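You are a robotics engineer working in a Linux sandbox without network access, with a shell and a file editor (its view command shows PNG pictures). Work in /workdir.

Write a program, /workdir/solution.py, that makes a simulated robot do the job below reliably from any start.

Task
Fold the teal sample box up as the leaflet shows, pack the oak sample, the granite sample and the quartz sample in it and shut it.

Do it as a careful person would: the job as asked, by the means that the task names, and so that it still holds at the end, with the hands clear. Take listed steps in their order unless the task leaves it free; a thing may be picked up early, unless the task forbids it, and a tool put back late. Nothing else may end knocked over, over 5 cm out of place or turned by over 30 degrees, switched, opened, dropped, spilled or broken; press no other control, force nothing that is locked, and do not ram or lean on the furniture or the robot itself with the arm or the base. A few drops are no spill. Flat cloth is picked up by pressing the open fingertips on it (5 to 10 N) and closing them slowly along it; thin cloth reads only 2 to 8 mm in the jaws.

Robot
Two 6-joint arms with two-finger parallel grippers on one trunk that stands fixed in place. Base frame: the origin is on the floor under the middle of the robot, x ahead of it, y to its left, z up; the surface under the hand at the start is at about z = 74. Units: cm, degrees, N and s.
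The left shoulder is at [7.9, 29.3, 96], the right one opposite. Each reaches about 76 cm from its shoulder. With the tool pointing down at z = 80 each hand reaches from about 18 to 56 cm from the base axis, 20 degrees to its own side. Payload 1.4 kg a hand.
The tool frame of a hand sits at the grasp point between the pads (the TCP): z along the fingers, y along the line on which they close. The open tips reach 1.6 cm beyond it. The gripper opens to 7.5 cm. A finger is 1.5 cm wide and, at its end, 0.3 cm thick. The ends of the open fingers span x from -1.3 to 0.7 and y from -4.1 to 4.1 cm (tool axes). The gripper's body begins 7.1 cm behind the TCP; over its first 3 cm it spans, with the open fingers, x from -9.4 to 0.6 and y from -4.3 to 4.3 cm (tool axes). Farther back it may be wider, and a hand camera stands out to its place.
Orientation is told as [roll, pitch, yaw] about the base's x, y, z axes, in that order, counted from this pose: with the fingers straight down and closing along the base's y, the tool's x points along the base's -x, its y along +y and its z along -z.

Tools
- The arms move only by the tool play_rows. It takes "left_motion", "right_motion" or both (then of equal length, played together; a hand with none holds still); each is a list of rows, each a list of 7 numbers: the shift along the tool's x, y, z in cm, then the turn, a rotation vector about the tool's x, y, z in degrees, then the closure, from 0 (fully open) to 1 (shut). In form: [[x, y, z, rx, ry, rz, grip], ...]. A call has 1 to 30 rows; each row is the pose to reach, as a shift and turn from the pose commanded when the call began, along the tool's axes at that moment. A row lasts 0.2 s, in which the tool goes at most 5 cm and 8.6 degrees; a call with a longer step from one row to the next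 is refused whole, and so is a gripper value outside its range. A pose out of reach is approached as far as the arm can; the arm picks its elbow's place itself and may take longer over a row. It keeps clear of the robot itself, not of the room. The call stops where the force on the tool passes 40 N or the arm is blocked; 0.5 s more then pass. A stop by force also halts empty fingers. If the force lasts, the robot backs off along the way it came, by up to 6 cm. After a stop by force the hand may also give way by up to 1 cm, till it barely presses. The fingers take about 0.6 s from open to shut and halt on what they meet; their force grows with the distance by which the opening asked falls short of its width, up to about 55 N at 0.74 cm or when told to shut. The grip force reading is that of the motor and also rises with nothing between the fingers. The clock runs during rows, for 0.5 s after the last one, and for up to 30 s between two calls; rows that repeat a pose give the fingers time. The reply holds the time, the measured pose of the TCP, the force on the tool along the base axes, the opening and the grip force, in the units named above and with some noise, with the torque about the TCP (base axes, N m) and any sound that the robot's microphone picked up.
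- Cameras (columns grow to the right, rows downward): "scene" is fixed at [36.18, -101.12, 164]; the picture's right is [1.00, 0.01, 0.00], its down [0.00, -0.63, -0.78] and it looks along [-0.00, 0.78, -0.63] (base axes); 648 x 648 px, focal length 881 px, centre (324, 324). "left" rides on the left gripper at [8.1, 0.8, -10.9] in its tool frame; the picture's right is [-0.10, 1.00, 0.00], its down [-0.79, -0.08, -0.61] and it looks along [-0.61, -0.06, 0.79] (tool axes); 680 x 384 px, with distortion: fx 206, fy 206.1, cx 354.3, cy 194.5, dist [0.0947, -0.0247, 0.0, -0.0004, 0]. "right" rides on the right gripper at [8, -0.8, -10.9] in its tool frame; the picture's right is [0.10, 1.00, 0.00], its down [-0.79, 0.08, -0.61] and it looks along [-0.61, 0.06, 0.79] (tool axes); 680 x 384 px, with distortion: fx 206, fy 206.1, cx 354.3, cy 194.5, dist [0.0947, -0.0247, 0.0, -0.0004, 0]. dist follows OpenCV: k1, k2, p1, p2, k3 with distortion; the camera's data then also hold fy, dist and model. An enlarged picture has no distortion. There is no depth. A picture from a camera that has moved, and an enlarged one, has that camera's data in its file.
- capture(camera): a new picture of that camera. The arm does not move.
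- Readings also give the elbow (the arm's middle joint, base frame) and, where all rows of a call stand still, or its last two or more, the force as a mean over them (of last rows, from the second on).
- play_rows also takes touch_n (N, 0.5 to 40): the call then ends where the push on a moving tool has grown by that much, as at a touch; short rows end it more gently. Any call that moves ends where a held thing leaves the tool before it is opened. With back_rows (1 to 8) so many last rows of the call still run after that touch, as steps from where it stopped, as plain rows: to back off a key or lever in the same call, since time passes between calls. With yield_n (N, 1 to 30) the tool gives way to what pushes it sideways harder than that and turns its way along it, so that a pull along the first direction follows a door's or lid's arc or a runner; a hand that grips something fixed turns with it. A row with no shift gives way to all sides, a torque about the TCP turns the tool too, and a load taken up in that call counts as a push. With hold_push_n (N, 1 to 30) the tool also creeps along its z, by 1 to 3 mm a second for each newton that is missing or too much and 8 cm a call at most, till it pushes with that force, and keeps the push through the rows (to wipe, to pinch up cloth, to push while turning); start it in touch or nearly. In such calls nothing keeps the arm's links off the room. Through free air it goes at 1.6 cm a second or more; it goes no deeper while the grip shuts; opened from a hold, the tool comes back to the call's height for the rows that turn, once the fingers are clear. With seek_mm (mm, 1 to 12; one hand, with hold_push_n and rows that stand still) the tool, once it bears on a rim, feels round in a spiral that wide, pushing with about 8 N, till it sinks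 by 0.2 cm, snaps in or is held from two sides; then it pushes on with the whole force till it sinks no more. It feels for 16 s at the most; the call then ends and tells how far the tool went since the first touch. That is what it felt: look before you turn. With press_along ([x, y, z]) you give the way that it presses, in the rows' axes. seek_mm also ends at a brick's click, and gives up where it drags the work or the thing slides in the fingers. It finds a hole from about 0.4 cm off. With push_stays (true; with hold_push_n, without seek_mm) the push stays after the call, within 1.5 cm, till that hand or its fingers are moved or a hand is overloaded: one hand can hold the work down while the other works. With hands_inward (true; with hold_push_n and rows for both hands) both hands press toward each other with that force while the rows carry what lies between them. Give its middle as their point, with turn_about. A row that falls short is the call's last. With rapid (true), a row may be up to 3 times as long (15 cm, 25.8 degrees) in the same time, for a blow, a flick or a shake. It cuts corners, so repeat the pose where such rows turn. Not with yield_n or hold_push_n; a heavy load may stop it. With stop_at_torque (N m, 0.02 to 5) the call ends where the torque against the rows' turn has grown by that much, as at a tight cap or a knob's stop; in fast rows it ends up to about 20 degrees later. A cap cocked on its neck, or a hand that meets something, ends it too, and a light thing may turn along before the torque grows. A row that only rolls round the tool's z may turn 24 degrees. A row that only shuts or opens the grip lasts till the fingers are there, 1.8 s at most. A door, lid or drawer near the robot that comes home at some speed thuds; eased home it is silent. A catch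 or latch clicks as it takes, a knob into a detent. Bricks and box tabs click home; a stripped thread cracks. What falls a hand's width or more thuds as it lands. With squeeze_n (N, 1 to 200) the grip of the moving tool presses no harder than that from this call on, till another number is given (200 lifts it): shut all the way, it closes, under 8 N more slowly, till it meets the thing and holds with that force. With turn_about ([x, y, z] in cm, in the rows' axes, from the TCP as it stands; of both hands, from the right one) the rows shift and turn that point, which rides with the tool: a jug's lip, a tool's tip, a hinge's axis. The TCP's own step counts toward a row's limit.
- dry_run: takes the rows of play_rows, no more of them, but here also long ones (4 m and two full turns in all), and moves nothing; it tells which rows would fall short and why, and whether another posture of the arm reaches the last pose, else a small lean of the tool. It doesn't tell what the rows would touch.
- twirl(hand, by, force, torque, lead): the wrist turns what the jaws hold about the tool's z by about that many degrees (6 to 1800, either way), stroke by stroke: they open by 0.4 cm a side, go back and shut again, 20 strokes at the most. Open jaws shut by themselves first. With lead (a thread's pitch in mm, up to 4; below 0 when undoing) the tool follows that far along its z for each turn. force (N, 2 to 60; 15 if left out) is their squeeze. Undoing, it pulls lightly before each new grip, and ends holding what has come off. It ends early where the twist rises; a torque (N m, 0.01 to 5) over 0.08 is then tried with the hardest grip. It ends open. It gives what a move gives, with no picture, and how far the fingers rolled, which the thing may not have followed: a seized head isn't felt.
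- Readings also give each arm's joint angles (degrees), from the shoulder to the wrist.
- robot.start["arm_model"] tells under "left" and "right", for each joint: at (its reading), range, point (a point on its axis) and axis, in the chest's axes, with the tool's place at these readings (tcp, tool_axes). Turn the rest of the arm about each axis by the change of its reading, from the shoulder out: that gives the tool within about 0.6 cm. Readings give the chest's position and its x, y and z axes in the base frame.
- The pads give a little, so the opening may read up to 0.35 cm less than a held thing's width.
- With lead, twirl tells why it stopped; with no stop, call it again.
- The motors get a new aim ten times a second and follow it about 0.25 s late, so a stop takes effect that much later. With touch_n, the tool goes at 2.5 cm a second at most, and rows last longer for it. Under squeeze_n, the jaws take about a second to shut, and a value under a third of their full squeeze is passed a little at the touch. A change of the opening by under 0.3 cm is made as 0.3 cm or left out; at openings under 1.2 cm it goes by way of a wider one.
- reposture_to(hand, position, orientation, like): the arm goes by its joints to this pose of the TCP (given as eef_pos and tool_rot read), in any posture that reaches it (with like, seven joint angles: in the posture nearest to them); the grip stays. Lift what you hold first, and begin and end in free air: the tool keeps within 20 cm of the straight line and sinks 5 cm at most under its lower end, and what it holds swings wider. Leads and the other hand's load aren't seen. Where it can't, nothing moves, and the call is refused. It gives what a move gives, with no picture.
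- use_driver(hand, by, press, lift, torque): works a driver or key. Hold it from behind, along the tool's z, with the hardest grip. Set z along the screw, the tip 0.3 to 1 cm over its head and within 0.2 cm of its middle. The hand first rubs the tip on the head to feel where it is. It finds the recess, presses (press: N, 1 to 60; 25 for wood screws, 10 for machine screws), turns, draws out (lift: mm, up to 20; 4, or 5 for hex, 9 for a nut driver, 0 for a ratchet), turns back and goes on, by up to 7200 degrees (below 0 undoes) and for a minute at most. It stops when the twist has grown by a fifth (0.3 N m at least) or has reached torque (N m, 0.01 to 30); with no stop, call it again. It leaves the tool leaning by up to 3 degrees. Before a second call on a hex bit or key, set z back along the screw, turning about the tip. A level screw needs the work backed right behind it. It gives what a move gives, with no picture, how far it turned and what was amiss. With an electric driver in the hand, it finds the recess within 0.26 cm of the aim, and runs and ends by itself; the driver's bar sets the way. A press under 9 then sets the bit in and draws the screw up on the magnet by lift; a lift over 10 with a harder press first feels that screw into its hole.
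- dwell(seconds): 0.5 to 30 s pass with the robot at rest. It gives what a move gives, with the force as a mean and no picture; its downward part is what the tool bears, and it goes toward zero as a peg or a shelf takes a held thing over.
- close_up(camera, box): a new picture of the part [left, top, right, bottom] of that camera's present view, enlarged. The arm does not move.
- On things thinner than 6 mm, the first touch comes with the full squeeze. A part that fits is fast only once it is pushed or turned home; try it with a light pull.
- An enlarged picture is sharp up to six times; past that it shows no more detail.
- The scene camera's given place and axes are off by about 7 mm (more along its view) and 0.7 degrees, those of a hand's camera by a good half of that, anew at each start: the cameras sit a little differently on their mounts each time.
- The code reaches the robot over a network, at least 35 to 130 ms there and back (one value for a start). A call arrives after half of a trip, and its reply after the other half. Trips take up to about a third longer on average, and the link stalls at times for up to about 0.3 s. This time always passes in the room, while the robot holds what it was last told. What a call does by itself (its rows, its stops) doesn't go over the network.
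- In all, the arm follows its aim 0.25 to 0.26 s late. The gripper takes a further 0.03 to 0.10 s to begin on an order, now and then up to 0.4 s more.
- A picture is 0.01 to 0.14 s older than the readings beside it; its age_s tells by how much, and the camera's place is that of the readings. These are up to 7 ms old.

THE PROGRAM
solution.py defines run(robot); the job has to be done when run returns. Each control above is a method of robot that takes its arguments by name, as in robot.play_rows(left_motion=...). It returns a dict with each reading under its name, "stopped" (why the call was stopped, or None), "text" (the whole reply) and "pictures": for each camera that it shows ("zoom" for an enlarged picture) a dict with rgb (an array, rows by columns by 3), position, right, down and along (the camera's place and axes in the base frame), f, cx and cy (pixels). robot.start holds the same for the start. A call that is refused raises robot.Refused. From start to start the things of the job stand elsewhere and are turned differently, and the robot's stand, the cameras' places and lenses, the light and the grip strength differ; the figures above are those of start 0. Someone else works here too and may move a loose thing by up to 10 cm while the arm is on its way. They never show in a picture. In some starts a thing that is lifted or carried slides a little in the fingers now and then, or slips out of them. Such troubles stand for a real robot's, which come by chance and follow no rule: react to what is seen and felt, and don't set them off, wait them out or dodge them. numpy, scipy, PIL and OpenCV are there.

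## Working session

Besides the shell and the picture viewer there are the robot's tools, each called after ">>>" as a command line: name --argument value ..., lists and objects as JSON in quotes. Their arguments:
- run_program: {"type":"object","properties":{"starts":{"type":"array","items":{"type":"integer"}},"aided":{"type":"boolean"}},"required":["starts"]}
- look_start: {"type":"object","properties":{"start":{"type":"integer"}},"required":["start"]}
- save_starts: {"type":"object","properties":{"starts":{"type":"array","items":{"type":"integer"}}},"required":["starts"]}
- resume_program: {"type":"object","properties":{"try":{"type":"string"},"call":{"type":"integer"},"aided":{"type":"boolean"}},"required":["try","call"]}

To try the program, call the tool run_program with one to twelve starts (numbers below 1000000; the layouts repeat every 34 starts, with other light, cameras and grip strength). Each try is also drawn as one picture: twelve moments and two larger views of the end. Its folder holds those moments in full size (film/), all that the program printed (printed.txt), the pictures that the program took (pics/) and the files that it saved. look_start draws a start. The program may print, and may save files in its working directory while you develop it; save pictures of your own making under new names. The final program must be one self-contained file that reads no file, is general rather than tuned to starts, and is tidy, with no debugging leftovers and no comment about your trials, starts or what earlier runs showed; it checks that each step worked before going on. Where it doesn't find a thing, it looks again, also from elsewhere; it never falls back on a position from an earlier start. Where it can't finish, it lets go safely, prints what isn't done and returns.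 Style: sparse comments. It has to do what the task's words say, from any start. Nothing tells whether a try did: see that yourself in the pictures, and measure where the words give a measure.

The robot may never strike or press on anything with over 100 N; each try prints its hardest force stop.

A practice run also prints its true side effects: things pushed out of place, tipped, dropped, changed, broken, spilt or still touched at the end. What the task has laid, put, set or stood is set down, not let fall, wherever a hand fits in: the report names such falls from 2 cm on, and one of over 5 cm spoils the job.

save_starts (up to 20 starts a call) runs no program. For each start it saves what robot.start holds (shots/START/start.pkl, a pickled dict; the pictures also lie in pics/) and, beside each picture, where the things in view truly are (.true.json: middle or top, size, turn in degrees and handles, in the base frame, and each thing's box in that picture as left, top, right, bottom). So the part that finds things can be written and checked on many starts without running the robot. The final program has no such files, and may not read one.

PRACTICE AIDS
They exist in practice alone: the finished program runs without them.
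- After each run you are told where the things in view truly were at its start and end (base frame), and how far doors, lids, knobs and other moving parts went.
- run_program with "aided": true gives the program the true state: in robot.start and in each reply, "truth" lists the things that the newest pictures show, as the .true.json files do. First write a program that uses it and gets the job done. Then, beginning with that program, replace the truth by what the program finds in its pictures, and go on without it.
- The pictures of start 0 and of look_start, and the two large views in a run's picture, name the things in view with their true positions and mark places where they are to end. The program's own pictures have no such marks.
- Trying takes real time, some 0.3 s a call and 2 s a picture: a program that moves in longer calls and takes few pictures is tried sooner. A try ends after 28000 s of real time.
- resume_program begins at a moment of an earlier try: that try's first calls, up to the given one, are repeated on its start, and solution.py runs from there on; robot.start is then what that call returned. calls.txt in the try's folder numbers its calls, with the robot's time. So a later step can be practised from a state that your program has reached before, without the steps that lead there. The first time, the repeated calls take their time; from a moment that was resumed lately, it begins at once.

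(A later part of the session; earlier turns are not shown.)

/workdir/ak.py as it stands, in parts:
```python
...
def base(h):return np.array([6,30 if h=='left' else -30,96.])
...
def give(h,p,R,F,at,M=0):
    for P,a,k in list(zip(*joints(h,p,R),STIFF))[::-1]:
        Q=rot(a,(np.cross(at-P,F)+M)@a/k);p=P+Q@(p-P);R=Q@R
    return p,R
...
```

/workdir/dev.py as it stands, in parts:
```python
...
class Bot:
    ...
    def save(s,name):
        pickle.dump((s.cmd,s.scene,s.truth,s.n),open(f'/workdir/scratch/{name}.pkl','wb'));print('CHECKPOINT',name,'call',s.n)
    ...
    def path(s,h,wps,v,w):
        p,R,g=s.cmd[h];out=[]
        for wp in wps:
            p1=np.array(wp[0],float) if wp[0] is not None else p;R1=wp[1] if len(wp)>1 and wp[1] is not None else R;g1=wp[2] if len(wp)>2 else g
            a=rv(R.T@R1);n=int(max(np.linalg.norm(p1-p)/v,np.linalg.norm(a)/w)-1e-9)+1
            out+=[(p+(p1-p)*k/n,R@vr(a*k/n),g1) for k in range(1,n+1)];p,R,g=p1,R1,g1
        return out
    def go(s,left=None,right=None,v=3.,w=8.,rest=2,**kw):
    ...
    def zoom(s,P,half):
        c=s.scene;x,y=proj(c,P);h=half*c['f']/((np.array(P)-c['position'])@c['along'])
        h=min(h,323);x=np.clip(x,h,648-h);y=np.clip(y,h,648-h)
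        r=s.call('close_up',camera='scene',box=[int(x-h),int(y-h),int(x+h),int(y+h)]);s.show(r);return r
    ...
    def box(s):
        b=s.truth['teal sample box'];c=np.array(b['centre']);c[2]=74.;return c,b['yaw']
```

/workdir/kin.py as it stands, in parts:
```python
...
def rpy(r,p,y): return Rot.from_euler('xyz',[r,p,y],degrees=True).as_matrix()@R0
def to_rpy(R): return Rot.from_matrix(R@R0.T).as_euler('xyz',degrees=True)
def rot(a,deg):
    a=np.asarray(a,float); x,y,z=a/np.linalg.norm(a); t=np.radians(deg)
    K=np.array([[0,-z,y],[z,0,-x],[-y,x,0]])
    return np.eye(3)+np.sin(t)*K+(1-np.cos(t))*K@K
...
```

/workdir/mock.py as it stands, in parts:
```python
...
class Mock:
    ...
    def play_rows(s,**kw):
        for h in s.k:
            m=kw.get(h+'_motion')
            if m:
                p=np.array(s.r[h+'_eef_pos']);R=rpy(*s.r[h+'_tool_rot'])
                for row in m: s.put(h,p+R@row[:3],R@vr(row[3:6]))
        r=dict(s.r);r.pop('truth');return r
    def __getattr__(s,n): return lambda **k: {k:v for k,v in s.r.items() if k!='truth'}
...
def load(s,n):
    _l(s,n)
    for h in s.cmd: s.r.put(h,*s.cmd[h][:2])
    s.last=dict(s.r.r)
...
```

>>> run_program --starts '[18]' --aided true

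```text
start 18: the program crashed; ended at 13 s after 5 calls; force stops 0; side effects: none; picture: runs/023_start18/film.png
truly, at the start (base frame, cm): teal sample box middle [46.4, 4.6, 74.1], turned -8.0 degrees; oak sample middle [68.5, 42.4, 75.0], turned -97.0 degrees; teal sample box inside top [46.4, 4.8, 74.3], turned -8.0 degrees; granite sample middle [42.6, -19.9, 75.0], turned 170.0 degrees; quartz sample middle [70.6, -18.6, 75.0], turned 112.0 degrees; teal sample box left front ear middle [32.9, -4.3, 74.1], turned to -0.0 degrees (shut 90.0, open 0.0); teal sample box left back ear middle [36.0, 16.8, 74.1], turned to 0.0 degrees (shut 90.0, open 0.0); teal sample box inner wall middle [44.0, -11.4, 74.1], turned to -0.0 degrees (shut 90.0, open 0.0); teal sample box wall top middle [44.4, -8.7, 74.1], turned to -0.0 degrees (shut 90.0, open 0.0); teal sample box left side middle [34.4, 6.4, 74.1], turned to 0.0 degrees (shut 90.0, open 0.0); teal sample box front wall middle [44.9, -5.9, 74.1], turned to -0.0 degrees (shut 90.0, open 0.0); teal sample box left lid wing middle [38.6, 27.0, 74.1], turned to 0.0 degrees (shut 90.0, open 0.0); teal sample box back wall middle [48.0, 15.1, 74.1], turned to -0.0 degrees (shut 90.0, open 0.0); teal sample box lid middle [49.5, 25.1, 74.1], turned to 0.0 degrees (shut 90.0, open 0.0); teal sample box right front ear middle [56.8, -7.8, 74.1], turned to -0.0 degrees (shut 90.0, open 0.0); teal sample box lid flap middle [50.9, 34.6, 74.1], turned to 0.0 degrees (shut 90.0, open 0.0)
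truly, at the end (base frame, cm): teal sample box middle [43.2, 1.1, 74.2], turned -6.0 degrees; oak sample middle [68.5, 42.4, 75.0], turned -97.0 degrees; teal sample box inside top [43.3, 1.3, 74.3], turned -6.0 degrees; granite sample middle [42.6, -19.9, 75.0], turned 171.0 degrees; quartz sample middle [70.6, -18.6, 75.0], turned 112.0 degrees; teal sample box left side middle [31.2, 2.4, 74.2], turned to 0.0 degrees (shut 90.0, open 0.0); teal sample box left back ear middle [32.3, 12.9, 74.2], turned to 0.0 degrees (shut 90.0, open 0.0); teal sample box back wall middle [44.4, 11.7, 74.2], turned to -0.0 degrees (shut 90.0, open 0.0); teal sample box left lid wing middle [34.4, 23.2, 74.2], turned to 0.0 degrees (shut 90.0, open 0.0); teal sample box left front ear middle [30.1, -8.3, 74.2], turned to 0.0 degrees (shut 90.0, open 0.0); teal sample box lid middle [45.4, 21.7, 74.1], turned to 0.0 degrees (shut 90.0, open 0.0); teal sample box front wall middle [42.1, -9.4, 74.2], turned to 0.0 degrees (shut 90.0, open 0.0); teal sample box right side middle [55.3, -0.1, 74.2], turned to 0.0 degrees (shut 90.0, open 0.0); teal sample box right back ear middle [56.4, 10.4, 74.2], turned to 0.0 degrees (shut 90.0, open 0.0); teal sample box wall top middle [41.8, -12.2, 74.2], turned to 0.0 degrees (shut 90.0, open 0.0); teal sample box inner wall middle [41.5, -14.9, 74.2], turned to 0.0 degrees (shut 90.0, open 0.0)
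truly, parts that move: teal sample box left front ear turns from 90 (shut) to 0 (open) degrees: -0 at the start, -0 to -0 on the way, 0 at the end; teal sample box left back ear turns from 90 (shut) to 0 (open) degrees: 0 at the start, 0 to 0 on the way, 0 at the end; teal sample box inner wall turns from 90 (shut) to 0 (open) degrees: -0 at the start, -0 to -0 on the way, 0 at the end; teal sample box wall top turns from 90 (shut) to 0 (open) degrees: -0 at the start, -0 to -0 on the way, 0 at the end; teal sample box left side turns from 90 (shut) to 0 (open) degrees: 0 at the start, 0 to 0 on the way, 0 at the end; teal sample box front wall turns from 90 (shut) to 0 (open) degrees: -0 at the start, -0 to -0 on the way, 0 at the end; teal sample box left lid wing turns from 90 (shut) to 0 (open) degrees: 0 at the start, 0 to 0 on the way, 0 at the end; teal sample box back wall turns from 90 (shut) to 0 (open) degrees: -0 at the start, -0 to -0 on the way, -0 at the end
1 l [47.33 10.35 77.21] [  0. -15. -65.] err [ 0.26 -0.17  0.75] [ 0.2 -0.9  0.2] F [0.25, -0.03, 0.46] w 7.5 
1 r [ 30. -30.  92.] [1. 0. 0.] err [-0.09 -0.11  0.26] [-0.5 -0.  -0.1] F [0.42, -0.28, 0.64] w 7.5 
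2 l [44.97 11.45 73.06] [ -4. -11. -64.] err [ 1.62 -0.8   2.84] [-1.2 -3.7 -0. ] F [-1.78, -0.07, 9.31] w 7.49 
3 l [35.39  7.89 73.85] [  3. -11.  -3.] err [ 3.73 -0.43  2.17] [-1.4 -7.1  1.3] F [2.78, 2.41, 7.39] w 7.48 
4 l [37.3   6.43 80.71] [  0. -15.  -2.] err [-0.16  0.36 -0.87] [0.8 0.7 0.1] F [-0.04, 0.02, -0.42] w 7.5 
   pic 5 ([43.2, 1.1, 74.2], -6.0, 0) {}
CHECKPOINT h0 call 5
UNREACHABLE left [52.23  0.76 80.71] [  0.   -15.   -80.33] [ 32.28  83.05   7.16  79.22  78.91 -47.04] 0.4924217398029673 at call 5
```

```bash
cd /workdir; cat > solution.py <<'E'
import sys,os;sys.path.insert(0,'/workdir')
from dev import *
import ak
Zv=np.array([0,0,1.])
def at(h,P,R,g,off,F=None):
    p=np.array(P,float)-R@off
    if F is not None:p,R=ak.give(h,p,R,np.array(F,float),np.array(P,float))
    return p,R,g
def run(robot):
    b=Bot(robot);b.load('h0');b.quiet=True
    c,yaw=b.box();Rb=rot(Zv,yaw)
    H=c+Rb@[0,6,0]
    for psi in(-65,-30,0):
        def C(r,hh,F=None):return at('left',H+Zv*hh,rot(Zv,psi)@rot([1,0,0],r)@rpy(0,-15,0),0,(.65,0,1.6),F)
        b.go(left=[C(0,5),C(0,1.5)])
        for r in(-12,-8,-5,-2,0,2,5,8,12,0):
            x=b.go(left=[C(r,.3,[0,0,-16])],v=.7)
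            R=rot(Zv,-psi)@rpy(*x['left_tool_rot'])
            tip=x['left_eef_pos']+rpy(*x['left_tool_rot'])@[.65,0,1.6]
            print(psi,'cmd',r,'read',to_rpy(R).round(1),'z %.2f'%tip[2],'M %.2f'%(rot(Zv,-psi)@x['left_ft_torque'])[0],'Fz %.1f'%x['left_mean force'][2])
        b.go(left=[C(0,3)])
    b.zoom(H,12)
E
python mock.py 18
```

```text
Traceback (most recent call last):
  File "/workdir/mock.py", line 29, in <module>
    with contextlib.redirect_stdout(buf): runpy.run_path('solution.py')['run'](Mock(int(sys.argv[1])))
                                          ~~~~~~~~~~~~~~~~~~~~~~~~~~~~~~~~~~~~^^^^^^^^^^^^^^^^^^^^^^^^
  File "solution.py", line 20, in run
    print(psi,'cmd',r,'read',to_rpy(R).round(1),'z %.2f'%tip[2],'M %.2f'%(rot(Zv,-psi)@x['left_ft_torque'])[0],'Fz %.1f'%x['left_mean force'][2])
                                                                                                                         ~^^^^^^^^^^^^^^^^^^^
KeyError: 'left_mean force'
```

>>> resume_program --try "runs/023_start18" --call 5 --aided true

```text
start 18: the program ran to its end; ended at 70 s after 37 calls; force stops 0; side effects: none; picture: runs/024_start18/film.png
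truly, at the start (base frame, cm): teal sample box middle [46.4, 4.6, 74.1], turned -8.0 degrees; oak sample middle [68.5, 42.4, 75.0], turned -97.0 degrees; teal sample box inside top [46.4, 4.8, 74.3], turned -8.0 degrees; granite sample middle [42.6, -19.9, 75.0], turned 170.0 degrees; quartz sample middle [70.6, -18.6, 75.0], turned 112.0 degrees; teal sample box left front ear middle [32.9, -4.3, 74.1], turned to -0.0 degrees (shut 90.0, open 0.0); teal sample box left back ear middle [36.0, 16.8, 74.1], turned to 0.0 degrees (shut 90.0, open 0.0); teal sample box inner wall middle [44.0, -11.4, 74.1], turned to -0.0 degrees (shut 90.0, open 0.0); teal sample box wall top middle [44.4, -8.7, 74.1], turned to -0.0 degrees (shut 90.0, open 0.0); teal sample box left side middle [34.4, 6.4, 74.1], turned to 0.0 degrees (shut 90.0, open 0.0); teal sample box front wall middle [44.9, -5.9, 74.1], turned to -0.0 degrees (shut 90.0, open 0.0); teal sample box left lid wing middle [38.6, 27.0, 74.1], turned to 0.0 degrees (shut 90.0, open 0.0); teal sample box back wall middle [48.0, 15.1, 74.1], turned to -0.0 degrees (shut 90.0, open 0.0); teal sample box lid middle [49.5, 25.1, 74.1], turned to 0.0 degrees (shut 90.0, open 0.0); teal sample box right front ear middle [56.8, -7.8, 74.1], turned to -0.0 degrees (shut 90.0, open 0.0); teal sample box lid flap middle [50.9, 34.6, 74.1], turned to 0.0 degrees (shut 90.0, open 0.0)
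truly, at the end (base frame, cm): teal sample box middle [43.3, 1.1, 74.2], turned -6.0 degrees; oak sample middle [68.5, 42.4, 75.0], turned -97.0 degrees; teal sample box inside top [43.3, 1.3, 74.3], turned -6.0 degrees; granite sample middle [42.6, -19.9, 75.0], turned 171.0 degrees; quartz sample middle [70.6, -18.6, 75.0], turned 112.0 degrees; teal sample box back wall middle [44.4, 11.7, 74.2], turned to -0.0 degrees (shut 90.0, open 0.0); teal sample box left back ear middle [32.4, 12.9, 74.2], turned to 0.0 degrees (shut 90.0, open 0.0); teal sample box left side middle [31.2, 2.4, 74.2], turned to 0.0 degrees (shut 90.0, open 0.0); teal sample box right back ear middle [56.4, 10.4, 74.2], turned to 0.0 degrees (shut 90.0, open 0.0); teal sample box right side middle [55.3, -0.1, 74.2], turned to 0.0 degrees (shut 90.0, open 0.0); teal sample box lid middle [45.5, 21.7, 74.1], turned to 0.0 degrees (shut 90.0, open 0.0); teal sample box front wall middle [42.1, -9.4, 74.1], turned to -0.0 degrees (shut 90.0, open 0.0); teal sample box left lid wing middle [34.5, 23.2, 74.2], turned to 0.0 degrees (shut 90.0, open 0.0); teal sample box right lid wing middle [56.5, 20.9, 74.2], turned to 0.0 degrees (shut 90.0, open 0.0); teal sample box wall top middle [41.9, -12.2, 74.1], turned to 0.0 degrees (shut 90.0, open 0.0); teal sample box left front ear middle [30.1, -8.3, 74.2], turned to 0.0 degrees (shut 90.0, open 0.0)
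truly, parts that move: teal sample box left front ear turns from 90 (shut) to 0 (open) degrees: -0 at the start, -0 to -0 on the way, 0 at the end; teal sample box left back ear turns from 90 (shut) to 0 (open) degrees: 0 at the start, 0 to 0 on the way, 0 at the end; teal sample box inner wall turns from 90 (shut) to 0 (open) degrees: -0 at the start, -0 to -0 on the way, 0 at the end; teal sample box wall top turns from 90 (shut) to 0 (open) degrees: -0 at the start, -0 to -0 on the way, 0 at the end; teal sample box left side turns from 90 (shut) to 0 (open) degrees: 0 at the start, 0 to 0 on the way, 0 at the end; teal sample box front wall turns from 90 (shut) to 0 (open) degrees: -0 at the start, -0 to -0 on the way, -0 at the end; teal sample box left lid wing turns from 90 (shut) to 0 (open) degrees: 0 at the start, 0 to 0 on the way, 0 at the end; teal sample box back wall turns from 90 (shut) to 0 (open) degrees: -0 at the start, -0 to -0 on the way, -0 at the end
-65 cmd -12 read [-10.8 -12.1   2.7] z 74.79 M 0.61 Fz 18.6
-65 cmd -8 read [ -8.9 -12.8   2.3] z 74.68 M 0.69 Fz 19.7
-65 cmd -5 read [ -5.7 -12.8   1.3] z 74.47 M 0.64 Fz 19.3
-65 cmd -2 read [ -2.8 -13.    0.6] z 74.31 M 0.62 Fz 17.9
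-65 cmd 0 read [ -0.7 -12.8   0.1] z 74.18 M 0.59 Fz 17.4
-65 cmd 2 read [  0.2 -13.3  -0.3] z 74.14 M -0.10 Fz 17.1
-65 cmd 5 read [  1.6 -14.5  -0.2] z 74.23 M -0.74 Fz 18.1
-65 cmd 8 read [  4.5 -14.2  -0.8] z 74.39 M -0.76 Fz 19.7
-65 cmd 12 read [  8.4 -14.2  -1.8] z 74.66 M -0.78 Fz 21.9
-65 cmd 0 read [ -0.4 -13.    0.6] z 74.13 M 0.62 Fz 17.0
-30 cmd -12 read [ -9.4 -12.5   2.3] z 74.68 M 0.72 Fz 19.9
-30 cmd -8 read [ -7.1 -12.5   1.6] z 74.56 M 0.62 Fz 17.4
-30 cmd -5 read [ -4.5 -12.5   1. ] z 74.43 M 0.59 Fz 17.0
-30 cmd -2 read [ -1.3 -12.6   0. ] z 74.24 M 0.61 Fz 16.6
-30 cmd 0 read [  0.4 -12.6  -0.6] z 74.13 M 0.34 Fz 15.3
-30 cmd 2 read [  0.8 -12.6  -0.9] z 74.16 M -0.10 Fz 16.3
-30 cmd 5 read [  2.  -12.5  -0.7] z 74.24 M -0.71 Fz 18.0
-30 cmd 8 read [  4.8 -12.3  -1.2] z 74.42 M -0.69 Fz 19.6
-30 cmd 12 read [  9.3 -12.3  -2.5] z 74.72 M -0.71 Fz 20.7
-30 cmd 0 read [  0.5 -12.5  -0. ] z 74.15 M -0.03 Fz 16.1
0 cmd -12 read [ -7.8 -12.9   1.8] z 74.58 M 0.82 Fz 22.6
0 cmd -8 read [ -6.  -12.9   1.4] z 74.50 M 0.64 Fz 18.6
0 cmd -5 read [ -2.8 -13.    0.4] z 74.33 M 0.62 Fz 17.0
0 cmd -2 read [ -0.3 -12.9  -0.3] z 74.18 M 0.58 Fz 16.6
0 cmd 0 read [  1.2 -12.5  -0.8] z 74.15 M -0.04 Fz 15.9
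0 cmd 2 read [  1.8 -11.6  -0.8] z 74.17 M -0.61 Fz 16.3
0 cmd 5 read [  4.2 -11.5  -1.4] z 74.36 M -0.65 Fz 17.4
0 cmd 8 read [  7.  -11.   -1.9] z 74.59 M -0.69 Fz 18.7
0 cmd 12 read [ 11.1 -11.   -2.8] z 74.89 M -0.63 Fz 19.4
0 cmd 0 read [  1.4 -11.6  -0.6] z 74.16 M -0.53 Fz 17.1
   pic 42 ([43.3, 1.1, 74.2], -6.0, 0) {}
```

```bash
cd /workdir
sed -i "s/r=dict(s.r);r.pop('truth');return r/r=dict(s.r);r.pop('truth');r.update({h+'_mean force':[0,0,10.] for h in s.k});return r/" mock.py
cat >> dev.py <<'E'
import ak
Zv=np.array([0,0,1.])
def at(h,P,R,g,off,F=None,M=0):
    p=np.array(P,float)-R@off
    if F is not None:p,R=ak.give(h,p,R,np.array(F,float),np.array(P,float),M)
    return p,R,g
def pose(r,h):return np.array(r[h+'_eef_pos']),rpy(*r[h+'_tool_rot'])
def radial(h,P,t):
    d=np.array(P)-ak.base(h);return rpy(0,-t,np.degrees(np.arctan2(d[1],d[0])))
TIP=np.array([.65,0,1.6])
def drag(b,c1,y1,pl=(0,12),pr=(0,-12),tl=15,tr=25):
    c,yaw=b.box();c1=np.array([*c1,74.])
    def M(h,s,hh,F=None):
        P=c+(c1-c)*s+rot(Zv,yaw+(y1-yaw)*s)@[*(pl if h=='left' else pr),hh]
        return at(h,P,radial(h,P,tl if h=='left' else tr),1,TIP,F)
    both=lambda f,**k:b.go(**{h:f(h) for h in('left','right')},**k)
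    both(lambda h:[M(h,0,8),M(h,0,1.5)])
    both(lambda h:[M(h,0,.3,[0,0,-5])],v=.7)
    both(lambda h:[M(h,s,.3,[0,0,-5]) for s in np.linspace(0,1,14)])
    both(lambda h:[M(h,1,5)],v=1)
E
cat > solution.py <<'E'
import sys,os;sys.path.insert(0,'/workdir')
from dev import *
def run(robot):
    b=Bot(robot);b.load('h0')
    drag(b,(41,4),55)
    b.go(right=[([30,-35,92],rpy(0,-10,0))]);b.zoom([42,3,74],25);b.save('h1')
    c,yaw=b.box()
    if type(robot).__name__=='Mock':c,yaw=np.array([41,4,74.]),55
    Rb=rot(Zv,yaw);h='left'
    s=1;n=Rb@[1,0,0];H=c+Rb@[9.65,0,0];e=rot(Zv,yaw-90)@[s,0,0]
    Rr=lambda r:rot(e,r)@rpy(0,-15,yaw-90)
    Z=lambda:b.zoom(H+Zv*2,10)
    A=H-n*1.3+Zv*.3;inner=lambda w:np.array([.65,-s*(w/2+.1),1.6])
    b.go(left=[at(h,A+Zv*5,Rr(-2),0,inner(7.5)),at(h,A+Zv*1.2,Rr(-2),0,inner(7.5))])
    r=-2
    for i in range(6):
        x=b.go(left=[at(h,A+n*.7,Rr(r),0,inner(7.5)+[0,s*.7,0],[0,0,-18])],v=.7)
        d=np.array(x['left_ft_torque'])@e/x['left_mean force'][2]*100;print('cop',d,r)
        if abs(d+2.2)<.8:break
        r+=np.clip((d+2.2)*.6,-3,3)
    p,R,_=b.cmd[h]
    x=b.go(left=[(p,R,1)],rest=8,squeeze_n=12);print(x['left_grasp_force']);Z();b.save('h2')
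    w=x['left_gripper_width'];p,R=pose(x,h);A=p+R@inner(w);a=w-4.95
    if type(robot).__name__=='Mock':a=1.3
    def P(t):
        t=np.radians(t);X,Y=a+4.95*np.cos(t),4.95*np.sin(t)
        return at(h,A,rot(e,np.degrees(np.arctan2(Y,X)))@R,1,inner(np.hypot(X,Y)),[0,0,-18])
    for t in(10,20,30,45,60):
        x=b.go(left=[P(t-5),P(t)],w=4,rest=0);print(x['left_grasp_force']);Z()
    b.save('h3')
E
python mock.py 18
```

```text
mock ok
```

>>> resume_program --try "runs/023_start18" --call 5 --aided true

```text
start 18: the program crashed; ended at 29 s after 6 calls; force stops 0; side effects: none; picture: runs/025_start18/film.png
truly, at the start (base frame, cm): teal sample box middle [46.4, 4.6, 74.1], turned -8.0 degrees; oak sample middle [68.5, 42.4, 75.0], turned -97.0 degrees; teal sample box inside top [46.4, 4.8, 74.3], turned -8.0 degrees; granite sample middle [42.6, -19.9, 75.0], turned 170.0 degrees; quartz sample middle [70.6, -18.6, 75.0], turned 112.0 degrees; teal sample box left front ear middle [32.9, -4.3, 74.1], turned to -0.0 degrees (shut 90.0, open 0.0); teal sample box left back ear middle [36.0, 16.8, 74.1], turned to 0.0 degrees (shut 90.0, open 0.0); teal sample box inner wall middle [44.0, -11.4, 74.1], turned to -0.0 degrees (shut 90.0, open 0.0); teal sample box wall top middle [44.4, -8.7, 74.1], turned to -0.0 degrees (shut 90.0, open 0.0); teal sample box left side middle [34.4, 6.4, 74.1], turned to 0.0 degrees (shut 90.0, open 0.0); teal sample box front wall middle [44.9, -5.9, 74.1], turned to -0.0 degrees (shut 90.0, open 0.0); teal sample box left lid wing middle [38.6, 27.0, 74.1], turned to 0.0 degrees (shut 90.0, open 0.0); teal sample box back wall middle [48.0, 15.1, 74.1], turned to -0.0 degrees (shut 90.0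, open 0.0); teal sample box lid middle [49.5, 25.1, 74.1], turned to 0.0 degrees (shut 90.0, open 0.0); teal sample box right front ear middle [56.8, -7.8, 74.1], turned to -0.0 degrees (shut 90.0, open 0.0); teal sample box lid flap middle [50.9, 34.6, 74.1], turned to 0.0 degrees (shut 90.0, open 0.0)
truly, at the end (base frame, cm): teal sample box middle [43.6, 5.0, 74.2], turned 17.0 degrees; oak sample middle [68.5, 42.4, 75.0], turned -97.0 degrees; teal sample box inside top [43.6, 5.1, 74.3], turned 17.0 degrees; granite sample middle [42.7, -20.0, 75.0], turned 170.0 degrees; quartz sample middle [70.6, -18.6, 75.0], turned 112.0 degrees; teal sample box left back ear middle [29.0, 11.6, 74.2], turned to 0.0 degrees (shut 90.0, open 0.0); teal sample box left side middle [32.0, 1.5, 74.2], turned to 0.0 degrees (shut 90.0, open 0.0); teal sample box back wall middle [40.6, 15.1, 74.2], turned to 0.0 degrees (shut 90.0, open 0.0); teal sample box left lid wing middle [27.0, 21.9, 74.2], turned to 0.1 degrees (shut 90.0, open 0.0); teal sample box lid middle [37.7, 24.8, 74.1], turned to 0.0 degrees (shut 90.0, open 0.0); teal sample box left front ear middle [35.1, -8.8, 74.2], turned to 0.0 degrees (shut 90.0, open 0.0); teal sample box right back ear middle [52.2, 18.6, 74.2], turned to 0.0 degrees (shut 90.0, open 0.0); teal sample box front wall middle [46.7, -5.2, 74.2], turned to -0.0 degrees (shut 90.0, open 0.0); teal sample box lid flap middle [34.9, 34.1, 74.1], turned to 0.0 degrees (shut 90.0, open 0.0); teal sample box right lid wing middle [48.2, 28.3, 74.2], turned to 0.0 degrees (shut 90.0, open 0.0); teal sample box right side middle [55.2, 8.5, 74.2], turned to 0.0 degrees (shut 90.0, open 0.0)
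truly, parts that move: teal sample box left front ear turns from 90 (shut) to 0 (open) degrees: -0 at the start, -0 to -0 on the way, 0 at the end; teal sample box left back ear turns from 90 (shut) to 0 (open) degrees: 0 at the start, 0 to 0 on the way, 0 at the end; teal sample box inner wall turns from 90 (shut) to 0 (open) degrees: -0 at the start, -0 to -0 on the way, -0 at the end; teal sample box wall top turns from 90 (shut) to 0 (open) degrees: -0 at the start, -0 to 0.2 on the way, 0.2 at the end; teal sample box left side turns from 90 (shut) to 0 (open) degrees: 0 at the start, 0 to 0 on the way, 0 at the end; teal sample box front wall turns from 90 (shut) to 0 (open) degrees: -0 at the start, -0 to -0 on the way, -0 at the end; teal sample box left lid wing turns from 90 (shut) to 0 (open) degrees: 0 at the start, 0 to 0.1 on the way, 0.1 at the end; teal sample box back wall turns from 90 (shut) to 0 (open) degrees: -0 at the start, -0 to -0 on the way, 0 at the end
6 l [44.65 12.95 77.21] [  0. -15. -24.] err [ 0.14 -0.15  0.66] [ 0.2 -1.1  0.4] F [0.18, -0.23, 0.41] w 0.0 
6 r [ 41.87 -10.88  77.22] [  0. -25.  28.] err [0.26 0.19 0.59] [ 0.7 -0.1 -0.2] F [-0.07, 0.2, 0.15] w 0.0 
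7 l [43.48 13.46 74.72] [  0. -12. -24.] err [ 0.67 -0.4   1.2 ] [-0.3 -1.7  0.2] F [-0.43, 0.06, 3.89] w 0.0 
7 r [ 40.22 -11.76  74.61] [ -0. -21.  28.] err [1.01 0.57 1.65] [ 1.4 -2.2 -0.1] F [-1.74, -1.16, 8.89] w 0.0 
8 l [30.48 11.41 75.26] [  0. -13. -37.] err [ 2.11 -0.11  0.69] [ 0.1 -4.1  0.8] F [1.86, 0.68, 2.75] w 0.0 
8 r [49.   -3.99 73.82] [  0. -20.  31.] err [-0.77 -1.52  2.33] [-2.9  2.2 -0.7] F [-5.22, -4.24, 10.59] w 0.0 
9 l [31.34 10.75 80.71] [  0. -15. -37.] err [-0.24  0.41 -0.52] [1.1 0.6 0. ] F [-0.09, 0.08, -0.69] w 0.0 
9 r [50.76 -2.93 80.72] [  0. -25.  31.] err [-0.26 -0.41 -1.2 ] [-1.   1.1 -0.2] F [1.31, 0.66, -0.87] w 0.0 
10 r [ 30. -35.  92.] [  0. -10.   0.] err [ 0.34 -0.07 -0.21] [-0.3 -0.1 -0.1] F [0.81, -0.29, 0.57] w 0.0 
   pic 11 ([43.6, 5.0, 74.2], 17.0, 0) {}
CHECKPOINT h1 call 11
UNREACHABLE left [55.38  8.38 80.88] [ -2.07 -14.99 -72.46] [ 23.19  76.34  20.42  74.47  77.33 -48.58] 0.40406070259138716 at call 11
```

```bash
cd /workdir
cat >> dev.py <<'E'
def pinchroll(b,h,H,nu,L,phi,flip,N=12,Fz=18,ths=(10,20,30,45,60),a=1.3):
    n=rot(Zv,nu)@[1,0,0];e=np.cross(n,Zv);s=-1 if flip else 1
    Rr=lambda r:rot(e,r)@rpy(0,-phi,nu-90+180*flip)
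    Z=lambda:b.zoom(H+Zv*2,10)
    cx=.65 if phi>0 else -.6
    A=H-n*a+Zv*.3;inner=lambda w:np.array([cx,-s*(w/2+.1),1.6])
    q=b.quiet;b.quiet=True
    b.go(**{h:[at(h,A+Zv*7,Rr(-2),0,inner(7.5)),at(h,A+Zv*1.2,Rr(-2),0,inner(7.5))]})
    r=0
    for i in range(6):
        x=b.go(**{h:[at(h,A+n*1.5,Rr(r),0,inner(7.5)+[0,s*1.5,0],[0,0,-Fz])]},v=.7)
        d=np.array(x[h+'_ft_torque'])@e/x[h+'_mean force'][2]*100;print('cop %.1f r %.1f F'%(d,r),x[h+'_mean force'])
        if abs(d+2.2)<.8:break
        r+=np.clip((d+2.2)*.6,-3,3)
    b.quiet=q
    p,R,_=b.cmd[h]
    x=b.go(**{h:[(p,R,1)]},rest=8,squeeze_n=N);print(x[h+'_grasp_force']);Z()
    w=x[h+'_gripper_width'];p,R=pose(x,h);A=p+R@inner(w);a=w-L
    if type(b.r).__name__=='Mock':a=1.3
    def P(t):
        t=np.radians(t);X,Y=a+L*np.cos(t),L*np.sin(t)
        return at(h,A,rot(e,np.degrees(np.arctan2(Y,X)))@R,1,inner(np.hypot(X,Y)),[0,0,-Fz])
    for t in ths:
        x=b.go(**{h:[P(t-5),P(t)]},w=4,rest=0);print(x[h+'_grasp_force']);Z()
E
cat > solution.py <<'E'
import sys,os;sys.path.insert(0,'/workdir')
from dev import *
def run(robot):
    b=Bot(robot);b.load('h1')
    c,yaw=b.box();Rb=rot(Zv,yaw)
    pinchroll(b,'left',c+Rb@[2,28.35,0],yaw+90,4.05,5,0,a=2.2)
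    b.save('h2')
E
python mock.py 18
```

```text
mock ok
```

>>> resume_program --try "runs/025_start18" --call 11 --aided true

```text
start 18: the program ran to its end; ended at 53 s after 17 calls; force stops 0; side effects: sample box lid is still touched; picture: runs/026_start18/film.png
truly, at the start (base frame, cm): teal sample box middle [46.4, 4.6, 74.1], turned -8.0 degrees; oak sample middle [68.5, 42.4, 75.0], turned -97.0 degrees; teal sample box inside top [46.4, 4.8, 74.3], turned -8.0 degrees; granite sample middle [42.6, -19.9, 75.0], turned 170.0 degrees; quartz sample middle [70.6, -18.6, 75.0], turned 112.0 degrees; teal sample box left front ear middle [32.9, -4.3, 74.1], turned to -0.0 degrees (shut 90.0, open 0.0); teal sample box left back ear middle [36.0, 16.8, 74.1], turned to 0.0 degrees (shut 90.0, open 0.0); teal sample box inner wall middle [44.0, -11.4, 74.1], turned to -0.0 degrees (shut 90.0, open 0.0); teal sample box wall top middle [44.4, -8.7, 74.1], turned to -0.0 degrees (shut 90.0, open 0.0); teal sample box left side middle [34.4, 6.4, 74.1], turned to 0.0 degrees (shut 90.0, open 0.0); teal sample box front wall middle [44.9, -5.9, 74.1], turned to -0.0 degrees (shut 90.0, open 0.0); teal sample box left lid wing middle [38.6, 27.0, 74.1], turned to 0.0 degrees (shut 90.0, open 0.0); teal sample box back wall middle [48.0, 15.1, 74.1], turned to -0.0 degrees (shut 90.0, open 0.0); teal sample box lid middle [49.5, 25.1, 74.1], turned to 0.0 degrees (shut 90.0, open 0.0); teal sample box right front ear middle [56.8, -7.8, 74.1], turned to -0.0 degrees (shut 90.0, open 0.0); teal sample box lid flap middle [50.9, 34.6, 74.1], turned to 0.0 degrees (shut 90.0, open 0.0)
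truly, at the end (base frame, cm): teal sample box middle [43.4, 6.3, 74.2], turned 17.0 degrees; oak sample middle [68.5, 42.4, 75.0], turned -97.0 degrees; teal sample box inside top [43.4, 6.5, 74.3], turned 17.0 degrees; granite sample middle [42.7, -20.0, 75.0], turned 170.0 degrees; quartz sample middle [70.6, -18.6, 75.0], turned 112.0 degrees; teal sample box lid flap middle [34.5, 35.4, 74.1], turned to 0.1 degrees (shut 90.0, open 0.0); teal sample box lid middle [37.4, 26.2, 74.1], turned to 0.0 degrees (shut 90.0, open 0.0); teal sample box right lid wing middle [47.9, 29.7, 74.2], turned to 0.0 degrees (shut 90.0, open 0.0); teal sample box left lid wing middle [26.7, 23.2, 74.2], turned to 0.1 degrees (shut 90.0, open 0.0); teal sample box back wall middle [40.3, 16.5, 74.2], turned to -0.0 degrees (shut 90.0, open 0.0); teal sample box right back ear middle [51.9, 20.0, 74.2], turned to 0.0 degrees (shut 90.0, open 0.0); teal sample box left back ear middle [28.8, 12.9, 74.2], turned to 0.0 degrees (shut 90.0, open 0.0); teal sample box right side middle [55.0, 9.9, 74.2], turned to 0.0 degrees (shut 90.0, open 0.0); teal sample box left side middle [31.9, 2.8, 74.2], turned to 0.0 degrees (shut 90.0, open 0.0); teal sample box left front ear middle [35.0, -7.5, 74.2], turned to 0.0 degrees (shut 90.0, open 0.0); teal sample box inner wall middle [48.2, -9.1, 74.2], turned to -0.0 degrees (shut 90.0, open 0.0)
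truly, parts that move: teal sample box left front ear turns from 90 (shut) to 0 (open) degrees: -0 at the start, -0 to -0 on the way, 0 at the end; teal sample box left back ear turns from 90 (shut) to 0 (open) degrees: 0 at the start, 0 to 0 on the way, 0 at the end; teal sample box inner wall turns from 90 (shut) to 0 (open) degrees: -0 at the start, -0 to -0 on the way, -0 at the end; teal sample box wall top turns from 90 (shut) to 0 (open) degrees: -0 at the start, -0 to 0.2 on the way, 0.2 at the end; teal sample box left side turns from 90 (shut) to 0 (open) degrees: 0 at the start, 0 to 0 on the way, 0 at the end; teal sample box front wall turns from 90 (shut) to 0 (open) degrees: -0 at the start, -0 to -0 on the way, -0 at the end; teal sample box left lid wing turns from 90 (shut) to 0 (open) degrees: 0 at the start, 0 to 0.1 on the way, 0.1 at the end; teal sample box back wall turns from 90 (shut) to 0 (open) degrees: -0 at the start, -0 to -0 on the way, -0 at the end
cop -4.0 r 0.0 F [-0.51, 1.45, 15.82]
cop -3.5 r -1.1 F [-1.2, 1.36, 15.0]
cop -3.6 r -1.8 F [-0.27, 1.39, 16.48]
cop -1.4 r -2.7 F [-0.01, -0.76, 14.48]
17 l [35.18 35.25 73.33] [ 1. -2. 17.] err [ 1.65 -0.4   2.25] [-1.9 -2.9  0.3] F [-0.27, -0.26, 14.97] w 5.47 
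9.1
   pic 18 ([43.5, 5.5, 74.2], 17.0, 0) {}
19 l [35.35 34.88 73.47] [ 8. -2. 17.] err [ 1.57 -0.37  2.44] [-2.9 -3.3 -0.6] F [-0.3, 1.0, 20.2] w 5.44 
7.7
   pic 20 ([43.5, 5.5, 74.2], 17.0, 0) {'lid flap': 7.8}
21 l [35.91 34.03 73.62] [13. -3. 17.] err [ 1.4  -0.46  2.46] [-1.9 -2.4 -0.7] F [0.5, -0.9, 15.4] w 3.19 
0.0
   pic 22 ([43.5, 5.7, 74.2], 17.0, 0) {}
23 l [36.6  33.11 73.55] [18. -4. 17.] err [ 0.99 -0.22  2.51] [-0.9 -1.4 -1.3] F [-0.3, -2.1, 13.3] w 1.54 
0.1
   pic 24 ([43.5, 6.0, 74.2], 17.0, 0) {}
25 l [37.76 31.65 72.99] [26. -5. 18.] err [0.18 0.56 2.82] [ 2.3  0.6 -2.2] F [-0.9, -1.6, 15.4] w 0.0 
34.3
   pic 26 ([43.4, 6.3, 74.2], 17.0, 0) {}
27 l [38.78 30.25 71.84] [34. -8. 20.] err [-0.71  1.51  3.85] [ 5.2  4.  -3.8] F [-1.0, -1.3, 16.4] w 0.0 
34.0
   pic 28 ([43.4, 6.3, 74.2], 17.0, 0) {}
CHECKPOINT h2 call 28
```

```bash
cd /workdir; ls; ls runs | tail -5; wc -l *.py
```

```text
__pycache__
ak.py
dev.py
kin.py
lib.py
log.pkl
mock.py
pics
probes.pkl
runs
scratch
shots
solution.py
start0
tools
022_start18
023_start18
024_start18
025_start18
026_start18
   56 ak.py
  119 dev.py
   32 kin.py
    5 lib.py
   31 mock.py
    7 solution.py
  250 total
```

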